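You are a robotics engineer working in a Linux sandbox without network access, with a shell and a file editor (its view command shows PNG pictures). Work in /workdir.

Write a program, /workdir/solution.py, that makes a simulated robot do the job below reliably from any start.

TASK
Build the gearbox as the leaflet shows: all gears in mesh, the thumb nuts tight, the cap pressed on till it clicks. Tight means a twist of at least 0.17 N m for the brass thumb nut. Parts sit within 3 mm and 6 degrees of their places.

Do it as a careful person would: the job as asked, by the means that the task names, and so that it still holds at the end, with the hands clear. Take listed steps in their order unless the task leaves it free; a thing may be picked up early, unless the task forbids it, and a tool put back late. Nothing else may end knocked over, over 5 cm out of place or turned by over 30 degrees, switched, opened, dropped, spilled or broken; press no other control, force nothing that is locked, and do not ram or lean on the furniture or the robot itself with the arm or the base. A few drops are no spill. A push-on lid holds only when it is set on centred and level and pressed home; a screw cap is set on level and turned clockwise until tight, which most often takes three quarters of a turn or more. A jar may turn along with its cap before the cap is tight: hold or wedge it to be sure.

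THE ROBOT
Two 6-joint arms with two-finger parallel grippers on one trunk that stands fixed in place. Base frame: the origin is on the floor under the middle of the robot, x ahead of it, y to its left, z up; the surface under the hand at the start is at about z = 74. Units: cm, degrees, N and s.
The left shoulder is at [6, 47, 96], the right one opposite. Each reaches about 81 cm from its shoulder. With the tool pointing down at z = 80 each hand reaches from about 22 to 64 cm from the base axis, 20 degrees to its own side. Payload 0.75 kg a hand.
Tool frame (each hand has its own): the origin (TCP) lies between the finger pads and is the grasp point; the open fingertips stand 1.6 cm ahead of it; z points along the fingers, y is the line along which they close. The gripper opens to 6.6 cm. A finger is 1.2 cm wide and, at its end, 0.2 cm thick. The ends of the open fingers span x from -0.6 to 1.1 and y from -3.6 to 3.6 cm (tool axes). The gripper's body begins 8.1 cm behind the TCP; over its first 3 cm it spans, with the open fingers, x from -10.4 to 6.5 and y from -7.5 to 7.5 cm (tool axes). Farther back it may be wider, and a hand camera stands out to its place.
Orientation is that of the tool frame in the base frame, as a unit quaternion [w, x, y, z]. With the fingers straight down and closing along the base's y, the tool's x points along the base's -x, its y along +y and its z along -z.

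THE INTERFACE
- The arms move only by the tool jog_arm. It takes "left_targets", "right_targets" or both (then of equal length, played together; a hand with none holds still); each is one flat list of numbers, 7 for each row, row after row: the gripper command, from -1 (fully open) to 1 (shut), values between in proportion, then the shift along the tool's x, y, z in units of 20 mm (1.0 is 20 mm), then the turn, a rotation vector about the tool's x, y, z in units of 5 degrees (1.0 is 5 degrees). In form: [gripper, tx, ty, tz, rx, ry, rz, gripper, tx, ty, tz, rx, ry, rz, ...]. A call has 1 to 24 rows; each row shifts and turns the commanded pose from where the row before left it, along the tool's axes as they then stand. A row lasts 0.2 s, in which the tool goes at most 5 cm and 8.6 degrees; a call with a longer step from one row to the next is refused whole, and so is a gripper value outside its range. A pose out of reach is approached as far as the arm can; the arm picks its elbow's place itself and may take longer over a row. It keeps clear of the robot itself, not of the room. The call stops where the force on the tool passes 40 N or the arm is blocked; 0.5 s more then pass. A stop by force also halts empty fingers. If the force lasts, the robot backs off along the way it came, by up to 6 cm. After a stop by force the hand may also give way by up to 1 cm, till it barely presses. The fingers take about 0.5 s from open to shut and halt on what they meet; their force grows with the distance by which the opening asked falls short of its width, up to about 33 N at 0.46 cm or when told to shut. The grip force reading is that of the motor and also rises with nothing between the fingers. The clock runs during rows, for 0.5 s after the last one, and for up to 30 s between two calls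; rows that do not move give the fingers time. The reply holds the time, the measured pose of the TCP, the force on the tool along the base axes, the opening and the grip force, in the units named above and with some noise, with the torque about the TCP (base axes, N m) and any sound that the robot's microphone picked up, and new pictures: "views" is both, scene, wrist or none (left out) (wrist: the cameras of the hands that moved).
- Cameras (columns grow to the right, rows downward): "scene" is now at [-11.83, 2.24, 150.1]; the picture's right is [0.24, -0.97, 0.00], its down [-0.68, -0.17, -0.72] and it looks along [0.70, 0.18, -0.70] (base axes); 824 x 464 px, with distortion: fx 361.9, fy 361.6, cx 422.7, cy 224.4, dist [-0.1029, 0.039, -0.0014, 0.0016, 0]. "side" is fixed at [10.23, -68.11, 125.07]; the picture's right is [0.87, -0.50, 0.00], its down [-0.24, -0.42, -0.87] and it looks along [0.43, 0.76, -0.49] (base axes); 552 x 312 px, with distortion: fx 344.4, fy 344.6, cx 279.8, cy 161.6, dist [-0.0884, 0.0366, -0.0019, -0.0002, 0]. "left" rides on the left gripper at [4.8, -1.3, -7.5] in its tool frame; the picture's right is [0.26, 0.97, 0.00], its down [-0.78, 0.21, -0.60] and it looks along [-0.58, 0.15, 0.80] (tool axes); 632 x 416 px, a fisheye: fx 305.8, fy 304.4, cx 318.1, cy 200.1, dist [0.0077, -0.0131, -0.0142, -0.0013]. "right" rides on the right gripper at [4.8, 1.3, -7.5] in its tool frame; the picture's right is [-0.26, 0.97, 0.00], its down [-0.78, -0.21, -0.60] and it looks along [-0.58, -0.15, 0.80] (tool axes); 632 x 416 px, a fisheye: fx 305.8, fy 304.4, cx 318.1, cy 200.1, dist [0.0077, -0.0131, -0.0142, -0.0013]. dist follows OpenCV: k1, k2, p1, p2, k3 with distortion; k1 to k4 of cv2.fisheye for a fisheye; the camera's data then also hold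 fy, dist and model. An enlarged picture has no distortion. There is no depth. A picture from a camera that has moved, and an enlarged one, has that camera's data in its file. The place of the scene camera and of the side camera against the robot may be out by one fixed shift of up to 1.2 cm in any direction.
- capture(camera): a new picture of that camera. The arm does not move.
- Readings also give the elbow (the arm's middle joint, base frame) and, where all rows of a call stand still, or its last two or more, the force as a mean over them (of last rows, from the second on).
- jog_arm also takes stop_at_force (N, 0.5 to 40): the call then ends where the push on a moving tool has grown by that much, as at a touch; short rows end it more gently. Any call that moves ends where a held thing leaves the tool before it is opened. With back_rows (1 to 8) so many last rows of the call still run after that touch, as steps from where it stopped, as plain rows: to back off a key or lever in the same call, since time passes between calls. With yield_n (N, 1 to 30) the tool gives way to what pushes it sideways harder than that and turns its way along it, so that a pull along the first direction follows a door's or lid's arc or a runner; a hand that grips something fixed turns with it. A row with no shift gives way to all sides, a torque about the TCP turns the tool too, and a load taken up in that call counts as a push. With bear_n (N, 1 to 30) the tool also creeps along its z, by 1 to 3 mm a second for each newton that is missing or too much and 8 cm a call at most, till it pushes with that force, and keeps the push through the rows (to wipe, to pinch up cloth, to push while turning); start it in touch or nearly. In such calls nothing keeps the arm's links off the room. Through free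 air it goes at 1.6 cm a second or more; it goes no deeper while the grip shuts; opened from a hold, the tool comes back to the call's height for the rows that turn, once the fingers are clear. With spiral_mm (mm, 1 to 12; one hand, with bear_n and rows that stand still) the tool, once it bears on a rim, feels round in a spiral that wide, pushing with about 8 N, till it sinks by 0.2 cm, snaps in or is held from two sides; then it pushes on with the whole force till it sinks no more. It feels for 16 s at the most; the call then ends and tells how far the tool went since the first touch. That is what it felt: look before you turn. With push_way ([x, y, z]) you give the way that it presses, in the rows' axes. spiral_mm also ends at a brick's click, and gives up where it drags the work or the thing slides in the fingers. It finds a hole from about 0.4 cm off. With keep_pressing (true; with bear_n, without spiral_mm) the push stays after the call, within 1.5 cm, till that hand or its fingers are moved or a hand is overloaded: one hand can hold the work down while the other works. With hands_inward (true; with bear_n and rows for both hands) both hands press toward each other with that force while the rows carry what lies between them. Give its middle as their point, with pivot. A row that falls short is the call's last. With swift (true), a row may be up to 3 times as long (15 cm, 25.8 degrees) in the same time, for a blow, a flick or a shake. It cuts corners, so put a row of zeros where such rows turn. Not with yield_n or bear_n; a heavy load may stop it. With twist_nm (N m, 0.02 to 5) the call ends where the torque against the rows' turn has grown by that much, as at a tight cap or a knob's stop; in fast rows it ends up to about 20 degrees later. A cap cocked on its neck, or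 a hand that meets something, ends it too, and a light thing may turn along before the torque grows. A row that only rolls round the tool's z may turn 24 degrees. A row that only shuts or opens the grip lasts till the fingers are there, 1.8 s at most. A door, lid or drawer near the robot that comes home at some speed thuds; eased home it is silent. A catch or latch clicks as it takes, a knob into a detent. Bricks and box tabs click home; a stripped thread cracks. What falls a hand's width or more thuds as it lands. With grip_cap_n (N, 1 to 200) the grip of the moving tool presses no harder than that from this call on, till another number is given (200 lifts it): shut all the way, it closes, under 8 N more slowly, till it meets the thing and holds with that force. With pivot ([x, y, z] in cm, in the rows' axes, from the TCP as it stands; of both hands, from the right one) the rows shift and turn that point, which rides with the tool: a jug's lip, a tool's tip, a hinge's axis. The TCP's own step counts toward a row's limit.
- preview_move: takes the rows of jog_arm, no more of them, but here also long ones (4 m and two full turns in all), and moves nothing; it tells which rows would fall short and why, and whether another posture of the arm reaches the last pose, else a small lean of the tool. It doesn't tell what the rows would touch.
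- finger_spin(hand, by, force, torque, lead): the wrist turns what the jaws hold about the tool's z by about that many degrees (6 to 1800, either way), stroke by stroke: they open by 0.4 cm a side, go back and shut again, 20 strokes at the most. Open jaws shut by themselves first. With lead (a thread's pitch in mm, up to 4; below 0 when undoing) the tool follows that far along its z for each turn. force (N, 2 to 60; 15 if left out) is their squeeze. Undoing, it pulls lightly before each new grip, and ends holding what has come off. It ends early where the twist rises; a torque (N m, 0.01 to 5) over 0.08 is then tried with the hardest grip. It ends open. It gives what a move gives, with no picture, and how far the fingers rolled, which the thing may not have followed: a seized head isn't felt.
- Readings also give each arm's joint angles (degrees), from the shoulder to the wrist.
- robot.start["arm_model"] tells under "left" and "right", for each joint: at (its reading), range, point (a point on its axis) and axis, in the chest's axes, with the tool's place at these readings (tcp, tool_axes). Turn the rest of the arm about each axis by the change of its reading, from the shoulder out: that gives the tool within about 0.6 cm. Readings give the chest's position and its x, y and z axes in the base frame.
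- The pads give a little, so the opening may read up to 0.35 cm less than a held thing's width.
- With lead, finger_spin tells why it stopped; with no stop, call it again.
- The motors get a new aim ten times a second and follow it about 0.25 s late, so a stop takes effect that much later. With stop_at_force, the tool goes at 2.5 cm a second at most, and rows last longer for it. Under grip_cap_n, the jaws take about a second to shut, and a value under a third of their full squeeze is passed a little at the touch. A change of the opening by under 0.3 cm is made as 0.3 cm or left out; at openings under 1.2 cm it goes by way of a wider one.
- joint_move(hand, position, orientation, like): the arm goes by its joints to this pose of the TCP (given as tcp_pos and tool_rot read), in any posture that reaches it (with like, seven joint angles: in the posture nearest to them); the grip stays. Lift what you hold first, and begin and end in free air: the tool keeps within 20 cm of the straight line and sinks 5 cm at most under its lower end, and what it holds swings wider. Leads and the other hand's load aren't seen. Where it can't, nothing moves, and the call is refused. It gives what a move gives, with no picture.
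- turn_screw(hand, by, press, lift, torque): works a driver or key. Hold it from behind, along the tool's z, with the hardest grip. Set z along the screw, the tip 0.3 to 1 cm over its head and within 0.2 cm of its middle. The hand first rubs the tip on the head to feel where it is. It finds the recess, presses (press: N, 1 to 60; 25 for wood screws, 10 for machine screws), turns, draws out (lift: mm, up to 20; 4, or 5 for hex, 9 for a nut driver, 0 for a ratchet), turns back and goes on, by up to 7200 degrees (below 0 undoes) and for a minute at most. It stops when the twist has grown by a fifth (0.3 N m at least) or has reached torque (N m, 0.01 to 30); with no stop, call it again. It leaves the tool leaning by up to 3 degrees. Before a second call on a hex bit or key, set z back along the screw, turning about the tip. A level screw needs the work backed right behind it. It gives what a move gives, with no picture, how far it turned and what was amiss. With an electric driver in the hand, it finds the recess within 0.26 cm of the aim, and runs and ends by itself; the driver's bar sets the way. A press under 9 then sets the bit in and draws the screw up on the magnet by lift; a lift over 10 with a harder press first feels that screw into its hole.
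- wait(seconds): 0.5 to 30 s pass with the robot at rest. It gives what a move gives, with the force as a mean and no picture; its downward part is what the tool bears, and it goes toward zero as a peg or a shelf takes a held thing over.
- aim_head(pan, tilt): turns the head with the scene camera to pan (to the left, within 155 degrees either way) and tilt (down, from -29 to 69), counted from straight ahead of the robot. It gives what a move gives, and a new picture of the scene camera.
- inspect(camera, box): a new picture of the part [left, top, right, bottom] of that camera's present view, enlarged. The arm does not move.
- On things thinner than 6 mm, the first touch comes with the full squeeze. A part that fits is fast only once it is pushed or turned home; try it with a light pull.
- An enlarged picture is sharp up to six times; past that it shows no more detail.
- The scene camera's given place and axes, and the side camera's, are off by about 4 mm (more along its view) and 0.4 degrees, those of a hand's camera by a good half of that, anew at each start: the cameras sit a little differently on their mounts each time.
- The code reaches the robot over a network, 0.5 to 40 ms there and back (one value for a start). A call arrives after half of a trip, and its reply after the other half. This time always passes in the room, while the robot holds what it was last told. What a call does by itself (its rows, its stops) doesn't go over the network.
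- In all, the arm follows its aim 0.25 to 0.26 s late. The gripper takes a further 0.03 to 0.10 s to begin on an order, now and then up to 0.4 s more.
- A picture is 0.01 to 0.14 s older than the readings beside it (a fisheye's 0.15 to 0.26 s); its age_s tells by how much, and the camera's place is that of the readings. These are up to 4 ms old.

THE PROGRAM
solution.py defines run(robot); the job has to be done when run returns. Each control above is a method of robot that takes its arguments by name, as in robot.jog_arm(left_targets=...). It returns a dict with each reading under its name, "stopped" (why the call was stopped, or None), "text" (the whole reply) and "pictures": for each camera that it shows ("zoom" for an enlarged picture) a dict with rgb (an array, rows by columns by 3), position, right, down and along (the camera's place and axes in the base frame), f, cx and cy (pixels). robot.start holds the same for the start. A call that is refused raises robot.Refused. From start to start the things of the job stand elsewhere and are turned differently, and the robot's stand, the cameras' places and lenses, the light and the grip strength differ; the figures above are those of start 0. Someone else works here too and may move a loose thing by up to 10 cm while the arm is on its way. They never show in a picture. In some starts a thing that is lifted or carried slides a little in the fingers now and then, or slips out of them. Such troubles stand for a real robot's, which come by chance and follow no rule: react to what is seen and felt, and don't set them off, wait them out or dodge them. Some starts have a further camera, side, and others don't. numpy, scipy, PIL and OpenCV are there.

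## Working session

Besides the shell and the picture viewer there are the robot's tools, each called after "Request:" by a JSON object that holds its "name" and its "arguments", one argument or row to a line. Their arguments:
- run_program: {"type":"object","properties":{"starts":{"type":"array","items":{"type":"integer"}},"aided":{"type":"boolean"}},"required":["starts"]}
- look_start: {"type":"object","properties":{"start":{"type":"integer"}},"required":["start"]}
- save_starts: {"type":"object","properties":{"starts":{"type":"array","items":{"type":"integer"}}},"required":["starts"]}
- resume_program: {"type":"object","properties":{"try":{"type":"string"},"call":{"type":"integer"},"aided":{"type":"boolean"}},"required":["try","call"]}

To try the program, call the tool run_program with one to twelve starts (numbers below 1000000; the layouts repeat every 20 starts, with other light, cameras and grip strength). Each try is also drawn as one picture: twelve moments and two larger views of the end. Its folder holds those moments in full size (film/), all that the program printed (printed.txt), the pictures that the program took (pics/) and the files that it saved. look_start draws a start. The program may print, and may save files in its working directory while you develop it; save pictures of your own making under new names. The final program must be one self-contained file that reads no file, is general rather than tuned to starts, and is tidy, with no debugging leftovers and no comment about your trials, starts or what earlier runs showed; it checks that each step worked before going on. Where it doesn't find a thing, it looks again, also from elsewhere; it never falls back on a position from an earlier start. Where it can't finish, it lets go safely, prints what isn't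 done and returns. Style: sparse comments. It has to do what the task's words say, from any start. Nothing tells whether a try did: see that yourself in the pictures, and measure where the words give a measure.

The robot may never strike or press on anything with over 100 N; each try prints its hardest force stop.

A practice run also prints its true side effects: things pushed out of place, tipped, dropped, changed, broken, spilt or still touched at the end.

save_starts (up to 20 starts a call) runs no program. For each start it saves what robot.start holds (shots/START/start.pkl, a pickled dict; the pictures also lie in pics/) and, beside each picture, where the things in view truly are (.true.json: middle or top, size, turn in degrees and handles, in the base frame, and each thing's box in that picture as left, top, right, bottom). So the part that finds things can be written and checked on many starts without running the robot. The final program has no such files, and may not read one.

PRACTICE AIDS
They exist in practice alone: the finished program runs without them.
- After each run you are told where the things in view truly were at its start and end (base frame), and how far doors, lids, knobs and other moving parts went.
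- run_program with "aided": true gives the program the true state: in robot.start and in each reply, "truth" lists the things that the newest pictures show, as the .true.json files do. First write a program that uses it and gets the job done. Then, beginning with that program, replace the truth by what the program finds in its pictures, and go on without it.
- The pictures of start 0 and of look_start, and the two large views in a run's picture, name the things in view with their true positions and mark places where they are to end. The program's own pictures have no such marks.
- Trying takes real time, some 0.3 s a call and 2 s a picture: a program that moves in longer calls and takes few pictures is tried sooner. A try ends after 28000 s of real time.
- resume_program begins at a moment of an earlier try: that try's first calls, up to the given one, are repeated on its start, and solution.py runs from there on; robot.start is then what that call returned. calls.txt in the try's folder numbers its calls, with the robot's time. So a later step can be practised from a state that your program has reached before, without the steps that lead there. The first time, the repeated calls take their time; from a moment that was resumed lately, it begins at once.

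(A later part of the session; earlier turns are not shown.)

```bash
cd /workdir && cat src/h_job.py
```

```text
# The seat's height on the base; over it, where a part meets its guide, counts as entered, is let go and counts as home;
# the opening and the height on the part for pressing it home.
Fitting = namedtuple('Fitting', 'seat entry entered release home press_gap press_height')
FITTINGS = dict(bearing=Fitting(1.33, 1.42, 1.1, 0.55, 0.17, 1.25, 0.7), ring=Fitting(1.2, 2.5, 0.6, 0, 0.17, 0.0, 1.19),
                planet=Fitting(1.3, 0.9, 0.45, 0, 0.23, 1.2, 2.3), sun=Fitting(1.3, 0.9, 0.45, 0, 0.23, 0.0, 7.2),
                cover=Fitting(2.5, 2.95, 1.6, 0, 0.17, 3.0, 2.2), nut=Fitting(4.7, 1.15, 0.85, 0.55, 0.15, 0, 0),
                crank=Fitting(6.7, 1.05, 0.45, 0, 0.3, 1.8, 0.95), cap=Fitting(7.7, 0.8, 0.55, 0.3, 0.05, 0.7, 1.3))
FOOTPRINT = [np.c_[box(*limits), np.zeros(4)] for limits in ((-7.1, 7.1, -7.1, 7.1), (-10.1, -7, -2, 2))]
STEPS = ['bearing'] * 4 + ['ring'] + ['planet'] * 3 + ['sun', 'cover'] + ['nut'] * 3 + ['crank', 'cap']
TIGHT, PITCH, NUT_GAP = 0.17, 0.1, 3.05


def leading_corner(T):
    """The point of the fingertips that touches first when the tool comes down at the pose T."""
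    return PINCH - 0.5 * X * np.clip(T[2, 0] / 0.09, -1, 1)


def sweep(arm, stud, stroke):
    """Points around the space that a hand over `stud` takes up while it rolls between the two angles of `stroke`."""
    motor = polar(13.5, arm.azimuth(stud) - np.linspace(stroke[0] - 22, stroke[1] + 22, 30))
    rings = [(circle(r, n=48), z) for r, z in ((5, 4), (7, 6), (10, 8), (10, 10.5), (10, 13), (9, 16), (9, 19), (9, 23))]
    return stud + np.array([np.r_[p, z] for ring, z in rings + [(motor, z) for z in (10, 13, 16, 19)] for p in ring])


class Job(Bench):
    """The steps of the leaflet."""
    phase, clicks = 30, 0

    @property
    def heard(self):
        return sum(arm.clicks for arm in self.arms)

    def swept(self, station):
        return [np.vstack([apply(self.rig.base, outline), apply(station, outline)]) for outline in FOOTPRINT]

    def in_the_way(self, station):
        areas = self.swept(station)
        return [part for part in self.loose if min(outside(area, part.points).min() for area in areas) < 1.2]

    def choose_station(self, anew):
        """A place for the base between the arms, where every stud can be reached from straight above."""
        base, fixed, options = self.rig.base, np.vstack([self.strip, self.clutter]), []
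        front = self.chart.cells[self.top][:, 0].min()
        for place in [base[:3, 3]] + [(x, y, self.table) for x in range(32, 46) for y in range(-12, 13)]:
            station = pose(place, base[:3, :3])
            studs = np.min([arm.distance(apply(station, np.c_[STUDS, np.zeros(3)])) for arm in self.arms], 0)
            cost = 0.5 * effort(studs + 7).sum() + max(studs.max() - 56, 0) ** 2 + min(3 * max(abs(place[1]) - 2, 0), 15)
            shift = norm(station[:3, 3] - base[:3, 3])
            if anew and shift < 2:
                continue
            far = [arm.distance(station[:3, 3]) for arm in self.arms]
            for part in self.loose:
                direct = min(effort(max(d, arm.distance(part.place))) for d, arm in zip(far, self.arms))
                cost += 0.4 * min(direct, 2.5 + effort(min(far)))
            cost += 10 * max(0.8 - min(outside(area, fixed).min() for area in self.swept(station)), 0)
            cost += sum(1.2 + 0.5 * part.shape.radius for part in self.in_the_way(station)) + 3 * max(front + 6 - place[0], 0)
            options.append((cost + 0.08 * shift + 3.0 * (shift > 0), station))
        log('station', [(round(c, 1), T[:2, 3].round(1).tolist()) for c, T in sorted(options, key=cheapest)[:3]])  #dbg
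        return min(options, key=cheapest)[1]

    def drag(self, station):
        """Tows the base by the post that leads the way or by the sun's shaft, or part of the way by its tab."""
        base, near, others = self.rig.base, self.obstacles(), self.surroundings()
        way = station[:3, 3] - base[:3, 3]
        handles = [(pose(np.r_[p, 2.2], yaw=a), 1.29, 1.0) for p in STUDS for a in range(0, 360, 15)]
        handles += [(pose((-9.6, 0, 1.8), yaw=a), 0.85, min(1, 4 / norm(way))) for a in (90, -90)]
        handles += [(sun.T @ grip, WIDTHS['sun'], 1.0) for sun in self.of_kind('sun') for grip in turns(pose(4.6 * Z), 0)]
        options = []
        for grip, width, share in handles:
            lever = base[:3, :3] @ grip[:3, 3]
            skew = abs(np.cross(lever, way)[2]) / norm(way) / 4 + (lever @ way < -norm(way))
            for arm in self.arms:
                for lean in LEANS + (35, 40):
                    hand = hand_on(grip @ pose(lean / 60 * X), lean)
                    cost = skew + 0.4 * (lean / 20) ** 2 + self.strain(arm, base @ hand, width + 1.3, near)
                    if cost < 30:
                        cost += self.strain(arm, pose(share * way) @ base @ hand, width + 1.0, others)
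                        options.append((cost, arm, hand, width, min(share, 7 / norm(way)) if lean > 14 else share))
        cost, arm, hand, width, share = min(options, key=cheapest)
        log('DRAG', cost, arm.side, 'lean', tilt_of(-hand), 'width', width, way)  #dbg
        self.use(arm)
        arm.grip = 1 - (width + 1.3) / 3.3
        self.travel(arm, pose(5.5 * Z) @ base @ hand)
        self.see_base(arm)
        self.take(arm, self.rig.base @ hand, width)
        held, goal = inv(arm.tool) @ self.rig.base, pose(share * way) @ arm.tool
        self.rig.loosen(0.5, 5)
        arm.move(goal, pace=1.0)
        for _ in range(2):
            arm.shift((apply(goal, PINCH) - apply(arm.tool, PINCH)) * (1, 1, 0), 2)
        self.rig.state[30:32] = (arm.tool @ held)[:2, 3]
        self.release(arm)
        self.see_base(arm)

    def place_base(self, anew=False):
        for _ in range(12):
            station = self.choose_station(anew)
            if norm(station[:3, 3] - self.rig.base[:3, 3]) < 0.1:
                return
            blockers = self.in_the_way(station)
            for part in sorted(blockers, key=lambda part: -part.shape.height):
                if not self.relay(part, station[:3, 3], self.swept(station)):
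                    raise Setback(f'there is no place for the {part.kind}')
            if not blockers:
                self.drag(station)
                anew = False
            self.survey()
        raise Setback('the base does not get within reach')

    def seats(self, kind):
        """The poses on the base that the next part of this kind may take."""
        places, yaw, period = [(0, 0)], 0, PERIODS[kind]
        if kind == 'bearing':
            places = PINS
        elif kind == 'planet':
            places, yaw = PINS[1:], 15 - 3 * yaw_of(self.of_kind('ring')[0].T)
        elif kind == 'sun':
            phases = [15 - yaw_of(planet.T) for planet in self.of_kind('planet')]
            yaw, period = phases[0] + np.mean([wrap(phase - phases[0], 30) for phase in phases]), 30
        elif kind == 'cover':
            yaw = 30
        elif kind == 'nut':
            places = STUDS
        elif kind in ('crank', 'cap'):
            sun = self.of_kind('sun')[0].T
            places, yaw, period = [apply(sun, 6.5 * Z)[:2]], yaw_of(sun) + self.phase, 60 if kind == 'crank' else 0
        vacant = [p for p in places if all(norm(part.place[:2] - p) > 1 for part in self.of_kind(kind))]
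        return [T for p in vacant for T in turns(pose(np.r_[p, FITTINGS[kind].seat], yaw=yaw), period)]

    def fetch(self, kind):
        """Picks up the next part of a kind and holds it over its seat. Gives the arm and that seat."""
        targets = [self.rig.base @ seat for seat in self.seats(kind)]
        for aim in HEAD_AIMS:
            if not any(part.kind == kind for part in self.loose):
                self.survey(aim=aim)
        parts = [part for part in self.loose if part.kind == kind]
        if not parts:
            raise Setback(f'no {kind} is to be seen')
        part = min(parts, key=lambda part: norm(part.place - self.rig.base[:3, 3]))
        goal = min(targets, key=lambda T: norm(T[:3, 3] - part.place))[:3, 3]
        for bound in (3.5, 7, 12, np.inf):
            plan = self.plan(part, targets)
            log('plan', kind, plan.cost)  #dbg
            if plan.cost < bound + 2 * (kind == 'ring') or bound == np.inf or not self.relay(part, goal):
                break
        if plan.cost > 15:
            raise Setback(f'the {kind} is out of reach')
        seat = inv(self.rig.base) @ plan.target
        self.pick(part, plan)
        clear = max(FITTINGS[kind].entry + 2.4, self.height() - seat[2, 3] + 1.5 if kind in ('ring', 'cover', 'crank') else 0)
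        self.travel(plan.arm, pose(clear * Z) @ plan.target @ inv(plan.arm.held))
        return plan.arm, seat

    def height(self):
        return max(T[2, 3] + shape.height for shape, T in self.assembly)

    def measure(self, view, part, extra=(), lifts=()):
        """Fits a part that is on the base, perhaps lifted or cocked, to the picture. Gives the share of its edges found."""
        base, period = self.rig.base, PERIODS[part.kind]
        others = [(shape, base @ T) for shape, T in self.assembly if T is not part.T] + list(extra)

        def best(guesses, *sigma):
            fits = [view.refine(alone(part.kind), T, sigma + (5 if period else 0.01,), others) for T in guesses]
            return max(fits, key=lambda fit: fit.support)

        raised = [base @ pose(lift * Z) @ part.T for lift in lifts or [0]]
        sways = [0.24 * heading(a) for a in range(0, 360, 60) if part.kind in ('crank', 'cap')]
        turned = [pose(yaw=a) for a in (np.linspace(-1, 1, 5) * min(0.4 * period, 12) if period else [0])]
        guesses = [T @ turn for T in raised for turn in turned] + [T @ pose(sway) for T in raised for sway in sways]
        play = 0.1 if sways else 0.05
        fit = best(guesses, play, play, 0.5 if lifts else 0.03, 30 * play, 30 * play)
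        if lifts and fit.support < 0.5:
            cocked = [pose(R=rot(tilt * heading(a))) for tilt in (3.5, 8, 16) for a in range(0, 360, 60)]
            other = best([T @ tilt for T in raised for tilt in cocked], 0.08, 0.08, 0.5, 4, 4)
            fit = other if other.support > fit.support + 0.04 else fit
        log(' measure', part.kind, fit.support, offset(inv(base @ part.T) @ fit.T))  #dbg
        snap('m' + part.kind, view, alone(part.kind), fit.T, others)  #dbg
        if fit.support > 0.3:
            part.T = inv(base) @ fit.T
        return fit.support

    def see_shaft(self):
        """Measures where the top of the sun's shaft is and, while it is bare, how its hexagon is turned."""
        sun, = self.of_kind('sun')
        self.revisit(Part('cap', pose(apply(sun.T, 6.4 * Z))))
        self.see_base(self.busy)
        T, shaft = self.rig.base @ sun.T, [(SHAFT, pose(-5.4 * Z))]
        cranks = [(crank.shape, self.rig.base @ crank.T) for crank in self.of_kind('crank')]
        view = self.busy.look(apply(T, 6.3 * Z), 2.0)
        guesses = [T @ pose(5.4 * Z, yaw=a) for a in ([0] if cranks else range(0, 60, 5))]
        fit = view.locate(shaft, guesses, 0.7, [0.1, 0.1, 0.03, 1, 1, 5], cranks, level=True, keep=6)
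        log(' shaft', fit.support, offset(inv(guesses[0]) @ fit.T))  #dbg
        snap('shaft', view, shaft, fit.T, cranks)  #dbg
        if fit.support > 0.3:
            top = inv(self.rig.base) @ fit.T
            sun.T = pose(np.r_[apply(top, Z)[:2], FITTINGS['sun'].seat], yaw=yaw_of(top))

    def aim(self, arm, seat):
        """Looks at the load and the base. Gives the load's seat and the tool's pose for it."""
        kind = self.load.kind
        self.in_hand(arm)
        load = [(self.load.shape, arm.tool @ arm.held)]
        view = self.see_base(arm, load)
        for mate in self.of_kind(dict(planet='ring', sun='planet').get(kind)):
            self.measure(view, mate, load)
        seat = min(self.seats(kind), key=lambda T: norm(difference(T, seat) * np.repeat([20, 1], 3)))
        goal = self.rig.base @ seat @ inv(arm.held)
        if tilt_of(inv(arm.tool) @ goal) > 12 and self.strain(arm, goal, arm.gap + 0.7, self.obstacles()) > 12:
            raise Setback(f'the {kind} has turned in the fingers')
        return seat, goal

    def insert(self, arm, seat):
        """Lowers the load onto its seat, drawing back and aiming anew where it does not enter."""
        kind = self.load.kind
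        fitting = FITTINGS[kind]
        for tried in range(6):
            above = arm.tool
            seat, goal = self.aim(arm, seat)
            foot, entry = arm.held[:3, 3], fitting.entry * Z
            if kind == 'cover' and tried % 2 == 0:
                entry = entry + self.rig.base[:3, :2] @ self.of_kind('sun')[0].place[:2] * 0.7
            arm.line_up(pose(entry) @ goal, foot, 0.05)
            if kind in ('planet', 'sun'):
                arm.mesh(pose(entry) @ goal, foot)
                arm.lower(goal, foot, 6, 0.4, 0.27)
            else:
                arm.dip(pose(entry) @ goal, foot, 0.08, 0.25)
                arm.lower(pose(fitting.release * Z) @ goal, foot, 9 if fitting.release else 6, 0.3 if fitting.release else 0.4, 0.6)
            if arm.over(goal, foot) < fitting.entered:
                return seat
            log(' NOT IN')  #dbg
            self.phase += 20 * (kind == 'crank')
            arm.relax()
            arm.rise(above[2, 3] - arm.tool[2, 3])
        raise Setback(f'the {kind} does not go in')

    def press(self, arm, part, seat, beyond):
        """Presses a part home with the fingertips."""
        fitting, turned = FITTINGS[part.kind], pose(R=arm.tool[:3, :3])
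        corner = leading_corner(turned)
        goal = pose(apply(self.rig.base @ seat, fitting.press_height * Z)) @ turned @ pose(-corner)
        lift = part.place[2] - seat[2, 3]
        arm.open(fitting.press_gap)
        self.travel(arm, pose(max(lift + 2.5, 4.5 * (part.kind == 'cover')) * Z) @ goal)
        arm.line_up(pose(lift * Z) @ goal, corner, 0.07)
        arm.dip(pose(lift * Z) @ goal, corner, 0.1, 0.05)
        with suppress(Setback):
            if arm.lower(pose(-beyond * Z) @ goal, corner, 27, 0.15, 0.28) < 0.15:
                arm.push(goal, corner, 18)
        log(' pressed', (apply(arm.tool, corner) - apply(goal, corner)) * 10)  #dbg
        arm.relax()
        arm.rise(4.5)

    def check(self, arm, part, seat):
        """How far a part that has been let go stands above its seat; infinite if it is not there."""
        view, last = self.see_base(arm, [(part.shape, self.rig.base @ part.T)]), part.T
        part.T = seat.copy()
        support = self.measure(view, part, lifts=list(np.arange(0, FITTINGS[part.kind].entry + 0.2, 0.25)))
        truth(part.kind); log(' place', part.kind, part.place, tilt_of(part.T))  #dbg
        if support < 0.3:
            part.T = last
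            return np.inf
        return part.place[2] - seat[2, 3]

    def way_in(self, helper, arm, stud):
        """How the free hand gets onto the ring: the cost, a pose outside, the pose there and the stroke left to the other."""
        options = []
        for spot in apply(self.rig.base, np.c_[repeated(polar(5.95, np.array([60, 80, 100, 120])), 3), np.full(12, 2.4)]):
            for way in helper.azimuth(spot) + np.arange(-75, 76, 15) if norm(spot - stud) > 6.5 else []:
                for lean, roll in product((30, 38, 46, 54), range(-150, 151, 30)):
                    touch = pose(spot, tool_down(way, lean)) @ pose(yaw=roll)
                    touch = touch @ pose(-leading_corner(touch))
                    low = min(apply(touch, solid.corners)[:, 2].min() for solid in PALM) - self.table
                    back = pose(7 * Z + 5 * (spot - stud) / norm(spot - stud)) @ touch
                    options.append((max(3 - low, 0) ** 2 + lean / 40, back, touch))
        best = (np.inf, None, None, None)
        for length in (167, 143, 119, 95):
            stroke = (-160, length - 160) if arm.side == 'left' else (160 - length, 160)
            points = np.vstack([self.obstacles(), sweep(arm, stud, stroke)])
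            for cost, back, touch in options:
                cost += (167 - length) / 70
                for T in (pose(0.5 * Z) @ touch, pose(2 * Z) @ touch, back):
                    cost += self.strain(helper, T, 0, points) if cost < best[0] else 0
                if cost < best[0]:
                    best = cost, back, touch, stroke
        return best

    def steady(self, helper, back, touch):
        """Holds the base down with the free hand."""
        helper.grip, corner = 1.0, leading_corner(touch)
        self.travel(helper, back)
        helper.line_up(touch, corner, 0.12, 0.7)
        helper.dip(touch, corner, 0.15, 0)
        if helper.lower(pose(-0.6 * Z) @ touch, corner, 9, 0.3) < 0.1:
            raise Setback('the free hand missed the ring')

    def run_down(self, arm, stroke, due, level, twist):
        """Turns the nut stroke by stroke, gently toward the end, until it resists. Gives the turn that is still due."""
        while due > -720:
            arm.regrip(stroke[0], NUT_GAP)
            sunk = level - arm.tool[2, 3]
            if abs(arm.gap - WIDTHS['nut']) > 0.35 or sunk > 0.55:
                raise Setback('the fingers lost the nut')
            try:
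                arm.jog(arm.roll_rows(stroke[1], 23.9 if due > 520 else 8), twist_nm=twist)
            except Setback as stop:
                if 'torque' not in str(stop):
                    raise
                return due - (arm.q[5] * arm.chain.hand_of_roll - stroke[0])
            due -= np.ptp(stroke)
            log(' stroke', due, arm.gap, arm.reply[arm.side + '_wrist_torque'][2], arm.tool[:3, 3], arm.reply[arm.partner.side + '_contact_force'])  #dbg
            if abs(sunk) > 0.15:
                arm.shift(np.clip(sunk, -0.25, 0.25) * Z)
        return due

    def wring(self, arm):
        """Turns the nut on in small steps until it is well tight. Gives the twist that it bore."""
        idle, torques = np.mean([arm.creep(2) for _ in range(4)]), [0]
        arm.shut()
        for _ in range(15):
            torques.append(arm.creep(3) - idle)
            twist = np.mean(sorted(torques)[-2:])
            if twist > TIGHT + 0.08 or twist > max(TIGHT + 0.04, torques[-1] + 0.08):
                break
        log(' twist', idle, np.array(torques), arm.gap, arm.reply[arm.side + '_finger_force'], arm.tool[:3, 3], arm.reply[arm.partner.side + '_contact_force'])  #dbg
        arm.open(NUT_GAP)
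        return twist

    def access(self, nut, seat):
        """The cost, the hand that turns, the one that holds, the latter's two poses and the stroke."""
        stud, points, options = (self.rig.base @ seat)[:3, 3], self.obstacles(nut), []
        for arm, helper in (self.arms, self.arms[::-1]):
            cost = self.strain(arm, pose(stud + (0.7 + TIP) * Z, tool_down(arm.azimuth(stud))), NUT_GAP, points)
            if cost < 10:
                more, *way = self.way_in(helper, arm, stud)
                options.append((cost + more, arm, helper, *way))
        return min(options, key=cheapest, default=[np.inf] * 6)

    def tighten(self, nut, seat):
        """Screws a nut home with one hand while the other holds the base."""
        cost, arm, helper, back, touch, stroke = self.access(nut, seat)
        if cost > 22:
            self.place_base(anew=True)
            raise Setback('the hands could not get at the nut')
        log('STEADY', cost, arm.side, stroke, apply(touch, PINCH), tilt_of(-touch), helper.chain.wrist(touch))  #dbg
        planned, lift = self.rig.base, max(nut.place[2] - seat[2, 3], 0)
        stud = (planned @ seat)[:3, 3]
        around = pose(stud + (max(lift + 0.2, 0.7) + TIP) * Z, tool_down(arm.azimuth(stud))) @ pose(-0.1 * X)
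        self.use(arm)
        arm.grip = 1 - (NUT_GAP + 0.5) / 3.3
        self.travel(arm, pose(4.5 * Z) @ around)
        self.see_base(arm)
        moved = self.rig.base @ inv(planned)
        self.take(arm, moved @ around, WIDTHS['nut'], 1.6)
        arm.relax()
        arm.regrip(np.mean(stroke), NUT_GAP)
        self.steady(helper, moved @ back, moved @ touch)
        pressing, due = helper.command, lift / PITCH * 360
        for tried in range(6):
            if tried or lift > 0.05:
                due = self.run_down(arm, stroke, due, (moved @ around)[2, 3], 0.09 + 0.015 * tried) - 45
            arm.open(NUT_GAP)
            helper.send([pressing])
            arm.jog(arm.roll_rows(np.mean(stroke) - 30))
            twist = self.wring(arm)
            if twist > TIGHT + 0.04 or due < -720:
                break
        helper.relax()
        helper.move(pose(1.5 * Z) @ helper.tool, moved @ back)
        self.travel(helper, self.rest_pose(helper))
        arm.rise(4.5)
        arm.jog(arm.roll_rows(0))
        if self.check(arm, nut, seat) > FITTINGS['nut'].home or twist < TIGHT + 0.04:
            raise Setback('the nut is not tight')
        print(f'nut tightened to {twist:.2f} N m')

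    def revisit(self, part):
        """Brings a hand over a part that has been put on the base."""
        there = self.rig.base @ part.T
        plan = self.plan(Part(part.kind, there), [there])
        if plan.arm is None:
            raise Setback(f'the {part.kind} is out of reach')
        self.use(plan.arm)
        plan.arm.grip = 1 - (WIDTHS[part.kind] + 1.3) / 3.3
        self.travel(plan.arm, pose(4.5 * Z) @ there @ plan.hand)
        return plan

    def deposit(self, arm, seat):
        self.clicks = self.heard
        self.seat, self.pending = self.insert(arm, seat), self.load
        self.pending.T = inv(self.rig.base) @ arm.tool @ arm.held
        self.loose.remove(self.pending)
        self.release(arm)

    def retake(self, part, plan):
        """Lifts a part that has not found its seat."""
        part.T, width = self.rig.base @ part.T, WIDTHS[part.kind]
        try:
            self.take(plan.arm, pose(0.2 * Z) @ part.T @ plan.hand, width, 1.8)
        except Setback:
            part.T = inv(self.rig.base) @ part.T
            raise
        self.grasped(plan, part)
        self.loose.append(part)
        self.pending = None
        plan.arm.rise(FITTINGS[part.kind].entry + 2)

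    def fit(self, kind):
        """Puts the next part of a kind on the base, unless one is there already, and brings it home."""
        entered, home = FITTINGS[kind].entered, FITTINGS[kind].home
        if sum(part.kind == kind for part in self.loose + self.fitted) == COUNTS[kind]:
            self.pending = None
        if self.pending is None:
            if kind in ('cover', 'crank', 'cap'):
                self.see_shaft()
            self.deposit(*self.fetch(kind))
        else:
            plan = self.revisit(self.pending)
            if self.check(plan.arm, self.pending, self.seat) > entered + 0.25:
                self.retake(self.pending, plan)
                self.deposit(plan.arm, self.seat)
        arm, part, seat = self.busy, self.pending, self.seat
        lift = self.check(arm, part, seat)
        if lift > entered + 0.25:
            raise Setback(f'the {kind} is not on its seat')
        if kind == 'nut':
            self.tighten(part, seat)
        else:
            for beyond in (-0.05, 0, 0.1, 0.2, 0.3):
                if lift == np.inf or (self.heard > self.clicks if kind == 'cap' else lift < home):
                    break
                self.press(arm, part, seat, beyond)
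                lift = self.check(arm, part, seat)
            if lift > home + 0.08 and not (kind == 'cap' and self.heard > self.clicks):
                raise Setback(f'the {kind} does not go home')
        self.fitted.append(part)
        self.pending = None

    def attempt(self, step, *arguments):
        """Does a step, and after a setback clears the hands, looks anew and tries again."""
        for tried in range(8):
            try:
                if tried:
                    self.withdraw()
                    if self.head_error is not None:
                        self.survey()
                return step(*arguments)
            except (Setback, self.robot.Refused) as setback:
                print('setback:', setback)
                log('SETBACK', setback)  #dbg
        raise Setback('it failed again and again')

    def build(self):
        self.attempt(self.start)
        self.attempt(self.place_base)
        checkpoint(self, 'base')  #dbg
        for kind in STEPS[len(self.fitted):]:
            self.attempt(self.fit, kind)
            checkpoint(self, kind)  #dbg


def run(robot):
    job = Job(robot)
    try:
        job.build()
        print('the gearbox is built')
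    except Setback as setback:
        print(f'not done ({setback}):', ', '.join(STEPS[len(job.fitted):]))
    finally:
        with suppress(Setback, robot.Refused):
            job.withdraw()
```

```bash
cd /workdir && cat dbg.py body.py mk0.sh lg.sh st2.py ed.py; ls runs | tail -40 | tr '\n' ' '; nproc; free -g
```

```text
import pickle, os, time
np.set_printoptions(suppress=True,linewidth=200,precision=2)
DBG=dict(n=0,calls=0,t=0,truth=None)
def log(*a):
    with open('log.txt','a') as f: print('%d %.0f'%(DBG['calls'],DBG['t']),*[round(float(x),2) if isinstance(x,(float,np.floating)) else x for x in a],file=f)
def snap(name,v,parts,T,others=()):
    DBG['n']+=1; im=v.rgb[:,:,::-1].copy()
    P,D=v.visible(parts,T,others)
    if len(P):
        uv,n=v.normals(P,D,T); m,st=v.nearest_edges(uv,n,2)
        for (u,w),a,b in zip(uv,m,st): cv2.circle(im,(int(u*16),int(w*16)),16,(0,255,0) if abs(a)<1 and b>.4 else (255,0,255),-1,cv2.LINE_AA,4)
    os.makedirs('s',exist_ok=True); f='s/%04d_%s'%(DBG['calls'],name); cv2.imwrite(f+'.jpg',im)
    pickle.dump((dict(rgb=cv2.imencode('.png',v.rgb)[1],f=v.f,centre=v.centre,T=v.T,masked=np.packbits(v.masked>0)),T),open(f+'.pk','wb'))
class Spy:
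    def __init__(s,r): s.r=r; s.start=r.start; s.Refused=r.Refused
    def __getattr__(s,k):
        if k.startswith('__') or k=='r': raise AttributeError(k)
        def call(**kw):
            out=getattr(s.r,k)(**kw); DBG['calls']+=1; DBG['t']=out.get('t',DBG['t'])
            if out.get('truth'): DBG['truth']=out['truth']
            if out.get('stopped'): log('  STOPPED',k,out['stopped'])
            if 'out of reach' in out.get('text',''): log('  SHORT',[l for l in out['text'].split('\n') if 'out of reach' in l])
            if k in('finger_spin',): log('  TEXT',[l for l in out['text'].split('\n') if not l.startswith(('left_','right_','chest','head','t:','stops so'))])
            else:
                odd=[l for l in out.get('text','').split('\n') if not l.startswith(('left','right','chest','head','t:','stopped','stops so')) and l.strip()]
                if odd and k not in('inspect','aim_head','preview_move'): log('  TEXT',odd)
            return out
        return call
def truth(*names):
    for t in DBG['truth'] or []:
        if any(n in t['name'].split() for n in names) and (33<t['centre'][0]<48 and abs(t['centre'][1])<20 or 'base' in names): log('  TRUE',t['name'],t['centre'],t['yaw'],'tilt',t['tilt'],t['foot_top_z'])
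def checkpoint(job,name):
    r=job.robot; job.robot=None; ch=job.__dict__.pop('chart',None)
    for a in job.arms: a.robot=None
    def plain(o): return (type(o).__name__,o.__dict__)
    state=dict(job={k:v for k,v in job.__dict__.items() if k not in('arms','rig','busy','loose','fitted','load','pending')},
        arms=[{k:v for k,v in a.__dict__.items() if k not in('chain','partner')} for a in job.arms],chains=[a.chain.__dict__ for a in job.arms],
        rig=(job.rig.state,job.rig.covariance),busy=job.busy and job.arms.index(job.busy),
        loose=[(p.kind,p.T) for p in job.loose],fitted=[(p.kind,p.T) for p in job.fitted],calls=DBG['calls'],
        chart=ch and (ch.view.rgb,ch.view.f,ch.view.centre,ch.view.T,ch.table))
    pickle.dump(state,open('cp_%04d_%s.pkl'%(DBG['calls'],name),'wb')); job.robot=r; job.chart=ch
    for a in job.arms: a.robot=r
def restore(cls,robot,f):
    st=pickle.load(open(f,'rb')); job=cls.__new__(cls); job.__dict__.update(st['job']); job.robot=robot; job.arms=[]; job.load=job.pending=None
    for d,c in zip(st['arms'],st['chains']):
        a=Arm.__new__(Arm); a.__dict__.update(d); a.robot=robot; a.chain=Chain.__new__(Chain); a.chain.__dict__.update(c); job.arms.append(a); a.clicks=0; a.chain.hand_of_roll=-1.0
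    job.arms[0].partner,job.arms[1].partner=job.arms[::-1]; job.seat=None
    job.rig=Rig(job.arms,np.eye(4)); job.rig.state,job.rig.covariance=st['rig']; job.busy=None if st['busy'] is None else job.arms[st['busy']]
    job.loose=[Part(*p) for p in st['loose']]; job.fitted=[Part(*p) for p in st['fitted']]; DBG['calls']=st['calls']
    if st['chart']: job.chart=Chart(View(*st['chart'][:4]),st['chart'][4])
    return job
_run=run
def final(robot):
    robot.aim_head(pan=0,tilt=55)
    for t in DBG['truth'] or []: log('  END',t['name'],t['centre'],t['yaw'],'tilt',t['tilt'],t['foot_top_z'])
def run(robot):
    robot=Spy(robot)
    if robot.start['t']<1:
        try: _run(robot)
        except Exception:
            import traceback; log('CRASH',traceback.format_exc()); raise
        return final(robot)
cat src/*.py dbg.py body.py > solution.py
#!/bin/sh
# lg.sh run_start [from] [to]
awk -v a=${2:-0} -v b=${3:-99999} '$1>=a && $1<=b' runs/$1*/log.txt | grep -v -E "^[0-9]+ [0-9]+  +(line|${4:-zzz})" | cut -c1-${W:-200}
import sys,re,glob
kind=sys.argv[2]
for d in sorted(glob.glob('runs/%s_start*'%sys.argv[1])):
    L=open(d+'/log.txt').read().split('\n'); on=False; out=[]
    for l in L:
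        if 'PICK '+kind in l: lean=re.search(r'(left|right) lean (\S+)',l).groups()
        if ' hand '+kind in l: on=True; out=['%s %s %s %s'%(d[-3:],l.split()[0],lean[0][0],lean[1])]; continue
        if on and (' dip ' in l or ' lower ' in l or 'jiggle' in l):
            v=[float(x) for x in re.search(r'\[(.*?)\]',l).group(1).split()]; out.append(('j' if 'jiggle' in l else '')+'%.1f,%.1f,%.0f'%tuple(v))
        elif on and (' place ' in l or 'NOT IN' in l or 'PICK' in l):
            on=False
            if len(out)>1 and 'PICK' not in l: print(' '.join(out),'|',re.sub(r'.*place \w+','',l)[-28:])
def sub(f,a,b):
    f='/workdir/src/'+f if '/' not in f else f
    s=open(f).read(); assert s.count(a)==1,(f,a,s.count(a)); open(f,'w').write(s.replace(a,b))
028_start105 029_start105 030_start105 031_start105 032_start105 033_start105 034_start105 035_start105 036_start105 037_start105 038_start120 038_start121 038_start122 038_start123 038_start124 038_start126 039_start127 039_start128 039_start129 039_start130 039_start131 039_start132 039_start133 039_start134 039_start135 039_start136 039_start137 039_start138 040_start139 040_start140 040_start141 040_start142 040_start143 040_start144 040_start145 040_start153 040_start155 040_start156 040_start157 040_start158 2
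               total        used        free      shared  buff/cache   available
Mem:               3           0           3           0           0           3
Swap:              0           0           0
```

```bash
cd /workdir && python3 st2.py 039 planet | cut -c1-230; echo; python3 st2.py 039 sun | cut -c1-230; echo; python3 st2.py 040 sun | cut -c1-260; diff bak/src_039/h_job.py src/h_job.py | head -80
```

```text
127 410 l 7.0 -0.4,0.3,-1 0.4,-0.8,6 0.8,-1.4,2 0.7,-1.4,2 1.0,-1.2,1 |  [-3.11 -1.8   1.33] 0.6
127 440 l 14.0 -0.8,0.7,-1 -0.1,-0.3,4 0.5,-0.8,1 |  [ 3.13 -1.81  1.4 ] 0.51
127 469 r 7.0 1.1,0.0,-1 1.5,1.1,10 0.7,0.8,8 0.7,0.8,8 1.3,1.3,6 0.3,-0.0,2 0.6,0.2,-0 |  [-0.    3.6   1.38] 0.55
128 566 l 0.0 -0.6,0.1,-2 -0.6,0.1,3 0.1,-0.3,2 0.1,-0.4,2 0.2,-0.4,2 |  [-3.1  -1.8   1.57] 0.78
128 619 l 14.0 -0.4,0.4,-1 -0.5,0.5,4 -0.3,-0.2,1 |  [ 3.13 -1.81  1.45] 0.25
128 650 l 14.0 0.1,-0.2,-1 -0.1,-0.1,5 -0.0,-0.1,2 -0.0,-0.0,2 0.1,-0.3,1 0.2,-0.6,1 |  [-0.    3.59  1.5 ] 0.3
129 390 r 0.0 -0.6,-1.4,-1 0.9,0.9,6 1.2,0.8,5 1.2,0.8,5 1.1,0.6,5 0.2,-0.6,0 |  [ 3.12 -1.8   1.35] 0.68
129 425 l 7.0 0.7,0.9,-2 -0.1,-0.3,4 0.1,-0.3,0 |  [-3.1  -1.81  1.37] 0.23
129 458 l 20.0 -0.5,0.1,-1 -0.3,-0.1,4 0.2,-0.6,0 |  [0.   3.59 1.39] 0.34
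130 453 r 0.0 -1.0,-0.6,-2 -0.2,0.4,3 0.7,1.5,1 |  [ 3.09 -1.79  1.41] 0.72
130 486 l 0.0 0.2,0.2,-1 0.2,-0.2,5 0.2,-0.3,1 0.1,-0.3,1 |  [-3.12 -1.79  1.37] 0.69
130 519 l 7.0 -0.1,0.3,-1 -0.2,0.5,3 0.3,-0.7,2 0.5,-0.7,1 0.5,-0.8,1 0.6,-0.9,1 |  [-0.    3.63  1.53] 0.82
131 527 l 0.0 0.1,0.7,-0 1.7,-0.6,9 0.7,0.7,5 0.5,0.8,0 |  [-3.13 -1.8   1.43] 0.73
131 563 l 14.0 -1.0,0.3,-1 -0.4,0.4,4 -0.0,-0.3,-0 |  [ 3.13 -1.81  1.37] 0.36
131 594 l 14.0 0.2,-0.3,-0 1.8,-2.4,11 1.9,-2.5,10 1.7,-2.5,10 | 615 637  NOT IN
131 619 l 14.0 -0.0,0.1,-0 0.2,-0.2,7 0.6,-0.1,3 0.4,-0.1,0 |  [0.   3.6  1.35] 0.48
132 464 l 14.0 0.1,0.5,-2 0.1,0.5,2 0.3,0.1,-0 |  [ 3.1  -1.8   1.32] 0.5
132 499 l 7.0 -0.8,1.1,-3 -0.1,0.1,3 0.6,-0.7,3 0.6,-0.5,2 0.6,-0.2,1 0.6,-0.2,1 |  [-3.11 -1.8   1.41] 0.99
132 533 r 7.0 0.9,1.1,0 1.7,1.9,12 2.1,2.9,11 2.0,3.1,11 | 545 546  NOT IN
132 549 r 7.0 0.0,0.5,-1 0.5,0.0,5 1.3,1.0,1 1.5,0.9,1 1.4,0.7,1 |  [-0.    3.58  1.32] 0.78
133 506 l 7.0 0.3,0.9,-0 -0.3,0.9,4 0.3,0.1,2 0.4,-0.1,2 0.5,0.0,1 0.5,-0.0,1 |  [-3.11 -1.79  1.55] 0.81
133 587 l 14.0 0.4,-0.2,-1 0.8,-0.7,10 1.2,-2.2,10 0.9,-2.4,7 1.0,-2.5,7 |  [0.04 3.62 2.53] 11.96
134 591 r 7.0 1.0,1.7,1 1.9,3.8,11 1.9,4.5,10 2.0,4.6,10 2.0,4.6,10 | 604 628  NOT IN
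134 608 r 7.0 0.1,-0.3,0 0.2,0.5,11 0.8,1.9,11 1.0,2.0,11 | 618 639  NOT IN
134 622 r 7.0 -1.2,-0.5,-1 -0.6,0.5,6 0.1,1.2,6 0.1,1.0,6 0.2,1.0,6 |  [ 3.11 -1.82  1.38] 1.78
134 657 l 7.0 0.1,-0.3,-1 0.7,-1.2,10 0.0,-0.7,5 -0.1,-0.7,-0 |  [-0.02  3.62  1.46] 0.44
134 688 l 0.0 0.3,-0.8,-0 0.6,-1.5,11 0.9,-1.7,10 0.9,-1.9,10 | 701 721  NOT IN
134 705 l 0.0 0.0,-0.1,-1 -0.1,0.1,5 -0.4,-0.3,1 |  [-3.12 -1.81  1.41] 0.93
136 500 r 7.0 -1.2,1.0,-1 0.0,2.6,10 0.6,3.0,9 0.9,3.2,8 1.3,3.8,8 1.6,4.0,8 |  [ 3.15 -1.81  2.05] 20.69
138 497 l 0.0 0.6,-0.5,-2 1.9,-2.0,9 2.1,-2.1,7 3.4,-3.0,6 3.8,-3.3,5 |  [0.  3.6 1.3] 0.0

127 501 r 7.0 1.1,1.9,0 1.7,2.8,11 1.7,1.6,10 1.7,1.7,10 1.7,1.6,10 | 509 531  NOT IN
127 513 r 7.0 -0.4,-0.5,-2 -0.1,-0.1,3 0.3,0.1,1 |  [-0.01 -0.    1.4 ] 1.37
128 682 l 7.0 0.1,0.8,-4 -0.1,0.1,1 |  [ 0.01 -0.02  1.4 ] 0.52
129 487 l 14.0 -0.1,0.9,-4 -0.4,0.7,1 |  [ 0.01 -0.    1.37] 0.12
130 555 l 7.0 -0.4,1.0,-4 0.2,-0.0,2 0.4,-0.5,1 0.6,-0.7,1 |  [-0.01 -0.    1.45] 1.47
131 644 r 14.0 0.3,0.5,-2 0.9,1.0,6 0.8,1.1,1 |  [ 0.01 -0.01  1.38] 0.54
132 586 l 14.0 0.7,-0.5,-1 0.3,0.0,6 -0.1,0.0,0 |  [ 0.   -0.01  1.36] 0.38
134 733 l 0.0 -0.0,-0.1,-0 0.7,-0.9,7 0.4,-0.7,1 0.5,-0.8,1 |  [ 0.01 -0.01  1.46] 0.66

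139 670 l 14.0 1.8,-2.3,2 j2.4,-2.1,2 j2.1,-2.7,2 j2.6,-2.1,2 j2.0,-2.7,2 j2.7,-2.0,1 | 687 708  NOT IN
139 691 l 14.0 -0.4,-2.0,6 j0.0,-2.1,6 j0.1,-3.9,6 j1.0,-2.2,4 j-0.8,-4.3,5 j-0.6,-4.3,5 | 706 723  NOT IN
139 746 l 14.0 -0.7,-0.0,-1 j-0.7,0.2,-2 -0.0,-0.0,2 0.6,-0.5,0 |  [0.   0.   1.42] 1.38
140 543 l 0.0 1.1,-1.2,3 j1.3,-1.3,3 j0.5,-0.9,3 j1.2,-0.2,-1 j0.6,-0.1,-2 0.2,0.8,1 0.6,0.2,1 0.6,0.3,0 |  [-0.   -0.01  1.41] 0.81
141 568 l 14.0 1.4,-1.8,3 j1.7,-1.7,2 j0.9,-0.1,1 j2.8,-1.4,1 j-0.8,1.4,-10 |  [ 0.01 -0.    1.35] 0.94
142 752 l 14.0 1.0,-2.8,3 j1.6,-2.3,3 j1.3,-2.8,2 j1.9,-1.3,2 j1.4,-2.9,2 j2.0,-2.3,2 | 768 747  NOT IN
142 772 l 14.0 -0.1,-0.2,-3 0.0,-0.2,1 0.7,-0.7,1 |  [ 0.   -0.    1.46] 0.98
143 539 l 7.0 -0.2,0.1,-4 -0.5,0.2,1 -0.4,0.2,0 |  [-0.02 -0.02  1.38] 0.56
144 614 l 14.0 1.6,-2.8,3 j2.3,-2.3,2 j1.5,-3.0,3 j1.6,-2.1,2 j1.1,-3.2,2 j1.7,-2.3,1 | 625 644  NOT IN
144 629 l 14.0 -0.6,0.3,-2 -0.3,-0.8,3 0.4,-0.9,0 |  [-0.01 -0.01  1.43] 2.14
145 489 l 14.0 -0.1,-0.8,-2 0.5,-0.9,3 0.7,-0.6,1 |  [-0.   0.   1.4] 0.66
153 635 l 14.0 1.5,-2.8,3 j1.8,-2.7,3 j1.4,-3.6,2 j2.6,-3.7,2 j0.6,-4.4,2 j2.1,-3.7,1 | 646 655  NOT IN
153 650 l 14.0 -0.8,1.2,-2 -0.8,0.4,1 -0.8,0.2,0 |  [-0.01 -0.    1.39] 0.08
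155 627 l 14.0 1.3,-1.3,2 j2.2,-1.8,2 j0.8,-1.7,2 j2.9,-1.1,2 j0.8,-2.2,1 j2.2,-2.0,1 | 643 674  NOT IN
155 647 l 14.0 2.0,-2.4,3 j2.7,-2.0,3 j2.2,-2.4,2 j3.3,-1.9,3 j1.6,-3.5,2 j2.8,-3.3,2 | 664 691  NOT IN
155 668 l 14.0 -0.1,0.1,-3 -0.4,0.2,2 -0.4,0.0,0 |  [ 0.02 -0.01  1.41] 0.17
156 620 l 14.0 1.5,-2.8,5 j2.4,-2.6,5 j1.1,-3.4,4 j3.7,-2.6,4 j1.3,-3.3,4 j2.5,-3.3,4 | 634 645  NOT IN
156 638 l 14.0 -0.4,0.5,-4 -0.2,0.3,3 -0.1,0.2,3 -0.1,-0.1,3 0.2,-0.1,2 |  [-0.01 -0.01  1.54] 1.02
157 655 l 7.0 0.6,-1.6,2 j0.8,-0.9,2 j-0.0,-0.6,-1 j1.1,-0.5,-2 0.5,-1.6,3 0.7,-1.7,1 |  [ 0.01 -0.    1.37] 0.78
158 632 l 14.0 1.7,-2.1,2 j1.6,-1.3,2 j1.1,-1.8,1 j0.8,-1.9,0 j0.3,-2.7,-1 j0.2,-2.3,-1 0.9,-3.0,8 | 645 658  NOT IN
158 649 l 14.0 0.5,-0.4,5 j1.1,1.1,5 j-0.1,-0.2,5 j0.7,0.1,4 j-1.6,-2.8,4 j-1.2,-3.8,3 | 666 676  NOT IN
158 714 l 14.0 -0.2,-2.1,6 j0.3,-1.7,5 j-0.4,-2.4,4 j1.1,-0.9,3 j-1.6,-3.6,2 j-1.1,-4.0,2 | 732 740  NOT IN
158 736 l 14.0 1.4,-0.7,6 j1.6,0.8,6 j1.6,-0.3,4 j-0.4,1.7,-5 -0.0,1.1,5 -0.1,0.9,5 -0.0,0.8,5 | 752 757  NOT IN
7c7
<                 planet=Fitting(1.3, 1.15, 0.8, 0, 0.23, 1.2, 2.3), sun=Fitting(1.3, 1.2, 0.8, 0, 0.23, 0.0, 7.2),
---
>                 planet=Fitting(1.3, 0.9, 0.45, 0, 0.23, 1.2, 2.3), sun=Fitting(1.3, 0.9, 0.45, 0, 0.23, 0.0, 7.2),
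106,108c106
<             if blockers:
<                 self.survey()
<             else:
---
>             if not blockers:
110a109
>             self.survey()
171c170
<         turned = [pose(yaw=a) for a in (np.linspace(-1, 1, 5) * min(period / 3, 8) if period else [0])]
---
>         turned = [pose(yaw=a) for a in (np.linspace(-1, 1, 5) * min(0.4 * period, 12) if period else [0])]
219c218
<         for tried in range(5):
---
>         for tried in range(6):
226,227c225,230
<             arm.dip(pose(entry) @ goal, foot, 0.08, 0.25)
<             arm.lower(pose(fitting.release * Z) @ goal, foot, 9 if fitting.release else 6, 0.3 if fitting.release else 0.6)
---
>             if kind in ('planet', 'sun'):
>                 arm.mesh(pose(entry) @ goal, foot)
>                 arm.lower(goal, foot, 6, 0.4, 0.27)
>             else:
>                 arm.dip(pose(entry) @ goal, foot, 0.08, 0.25)
>                 arm.lower(pose(fitting.release * Z) @ goal, foot, 9 if fitting.release else 6, 0.3 if fitting.release else 0.4, 0.6)
254,255c257,258
<         """How far a part that has been let go stands above its seat."""
<         view = self.see_base(arm, [(part.shape, self.rig.base @ part.T)])
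---
>         """How far a part that has been let go stands above its seat; infinite if it is not there."""
>         view, last = self.see_base(arm, [(part.shape, self.rig.base @ part.T)]), part.T
257c260
<         support = self.measure(view, part, lifts=list(np.arange(0, FITTINGS[part.kind].entry, 0.25)))
---
>         support = self.measure(view, part, lifts=list(np.arange(0, FITTINGS[part.kind].entry + 0.2, 0.25)))
260c263,264
<             raise Setback(f'the {part.kind} is not on its seat')
---
>             part.T = last
>             return np.inf
383a388,408
>         return plan
> 
>     def deposit(self, arm, seat):
>         self.clicks = self.heard
>         self.seat, self.pending = self.insert(arm, seat), self.load
>         self.pending.T = inv(self.rig.base) @ arm.tool @ arm.held
>         self.loose.remove(self.pending)
>         self.release(arm)
> 
>     def retake(self, part, plan):
>         """Lifts a part that has not found its seat."""
>         part.T, width = self.rig.base @ part.T, WIDTHS[part.kind]
>         try:
>             self.take(plan.arm, pose(0.2 * Z) @ part.T @ plan.hand, width, 1.8)
>         except Setback:
>             part.T = inv(self.rig.base) @ part.T
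>             raise
>         self.grasped(plan, part)
>         self.loose.append(part)
>         self.pending = None
>         plan.arm.rise(FITTINGS[part.kind].entry + 2)
386a412
>         entered, home = FITTINGS[kind].entered, FITTINGS[kind].home
392,397c418
<             arm, seat = self.fetch(kind)
<             self.clicks = self.heard
<             self.seat, self.pending = self.insert(arm, seat), self.load
<             self.pending.T = inv(self.rig.base) @ arm.tool @ arm.held
<             self.loose.remove(self.pending)
<             self.release(arm)
---
>             self.deposit(*self.fetch(kind))
399,400c420,424
<             self.revisit(self.pending)
```

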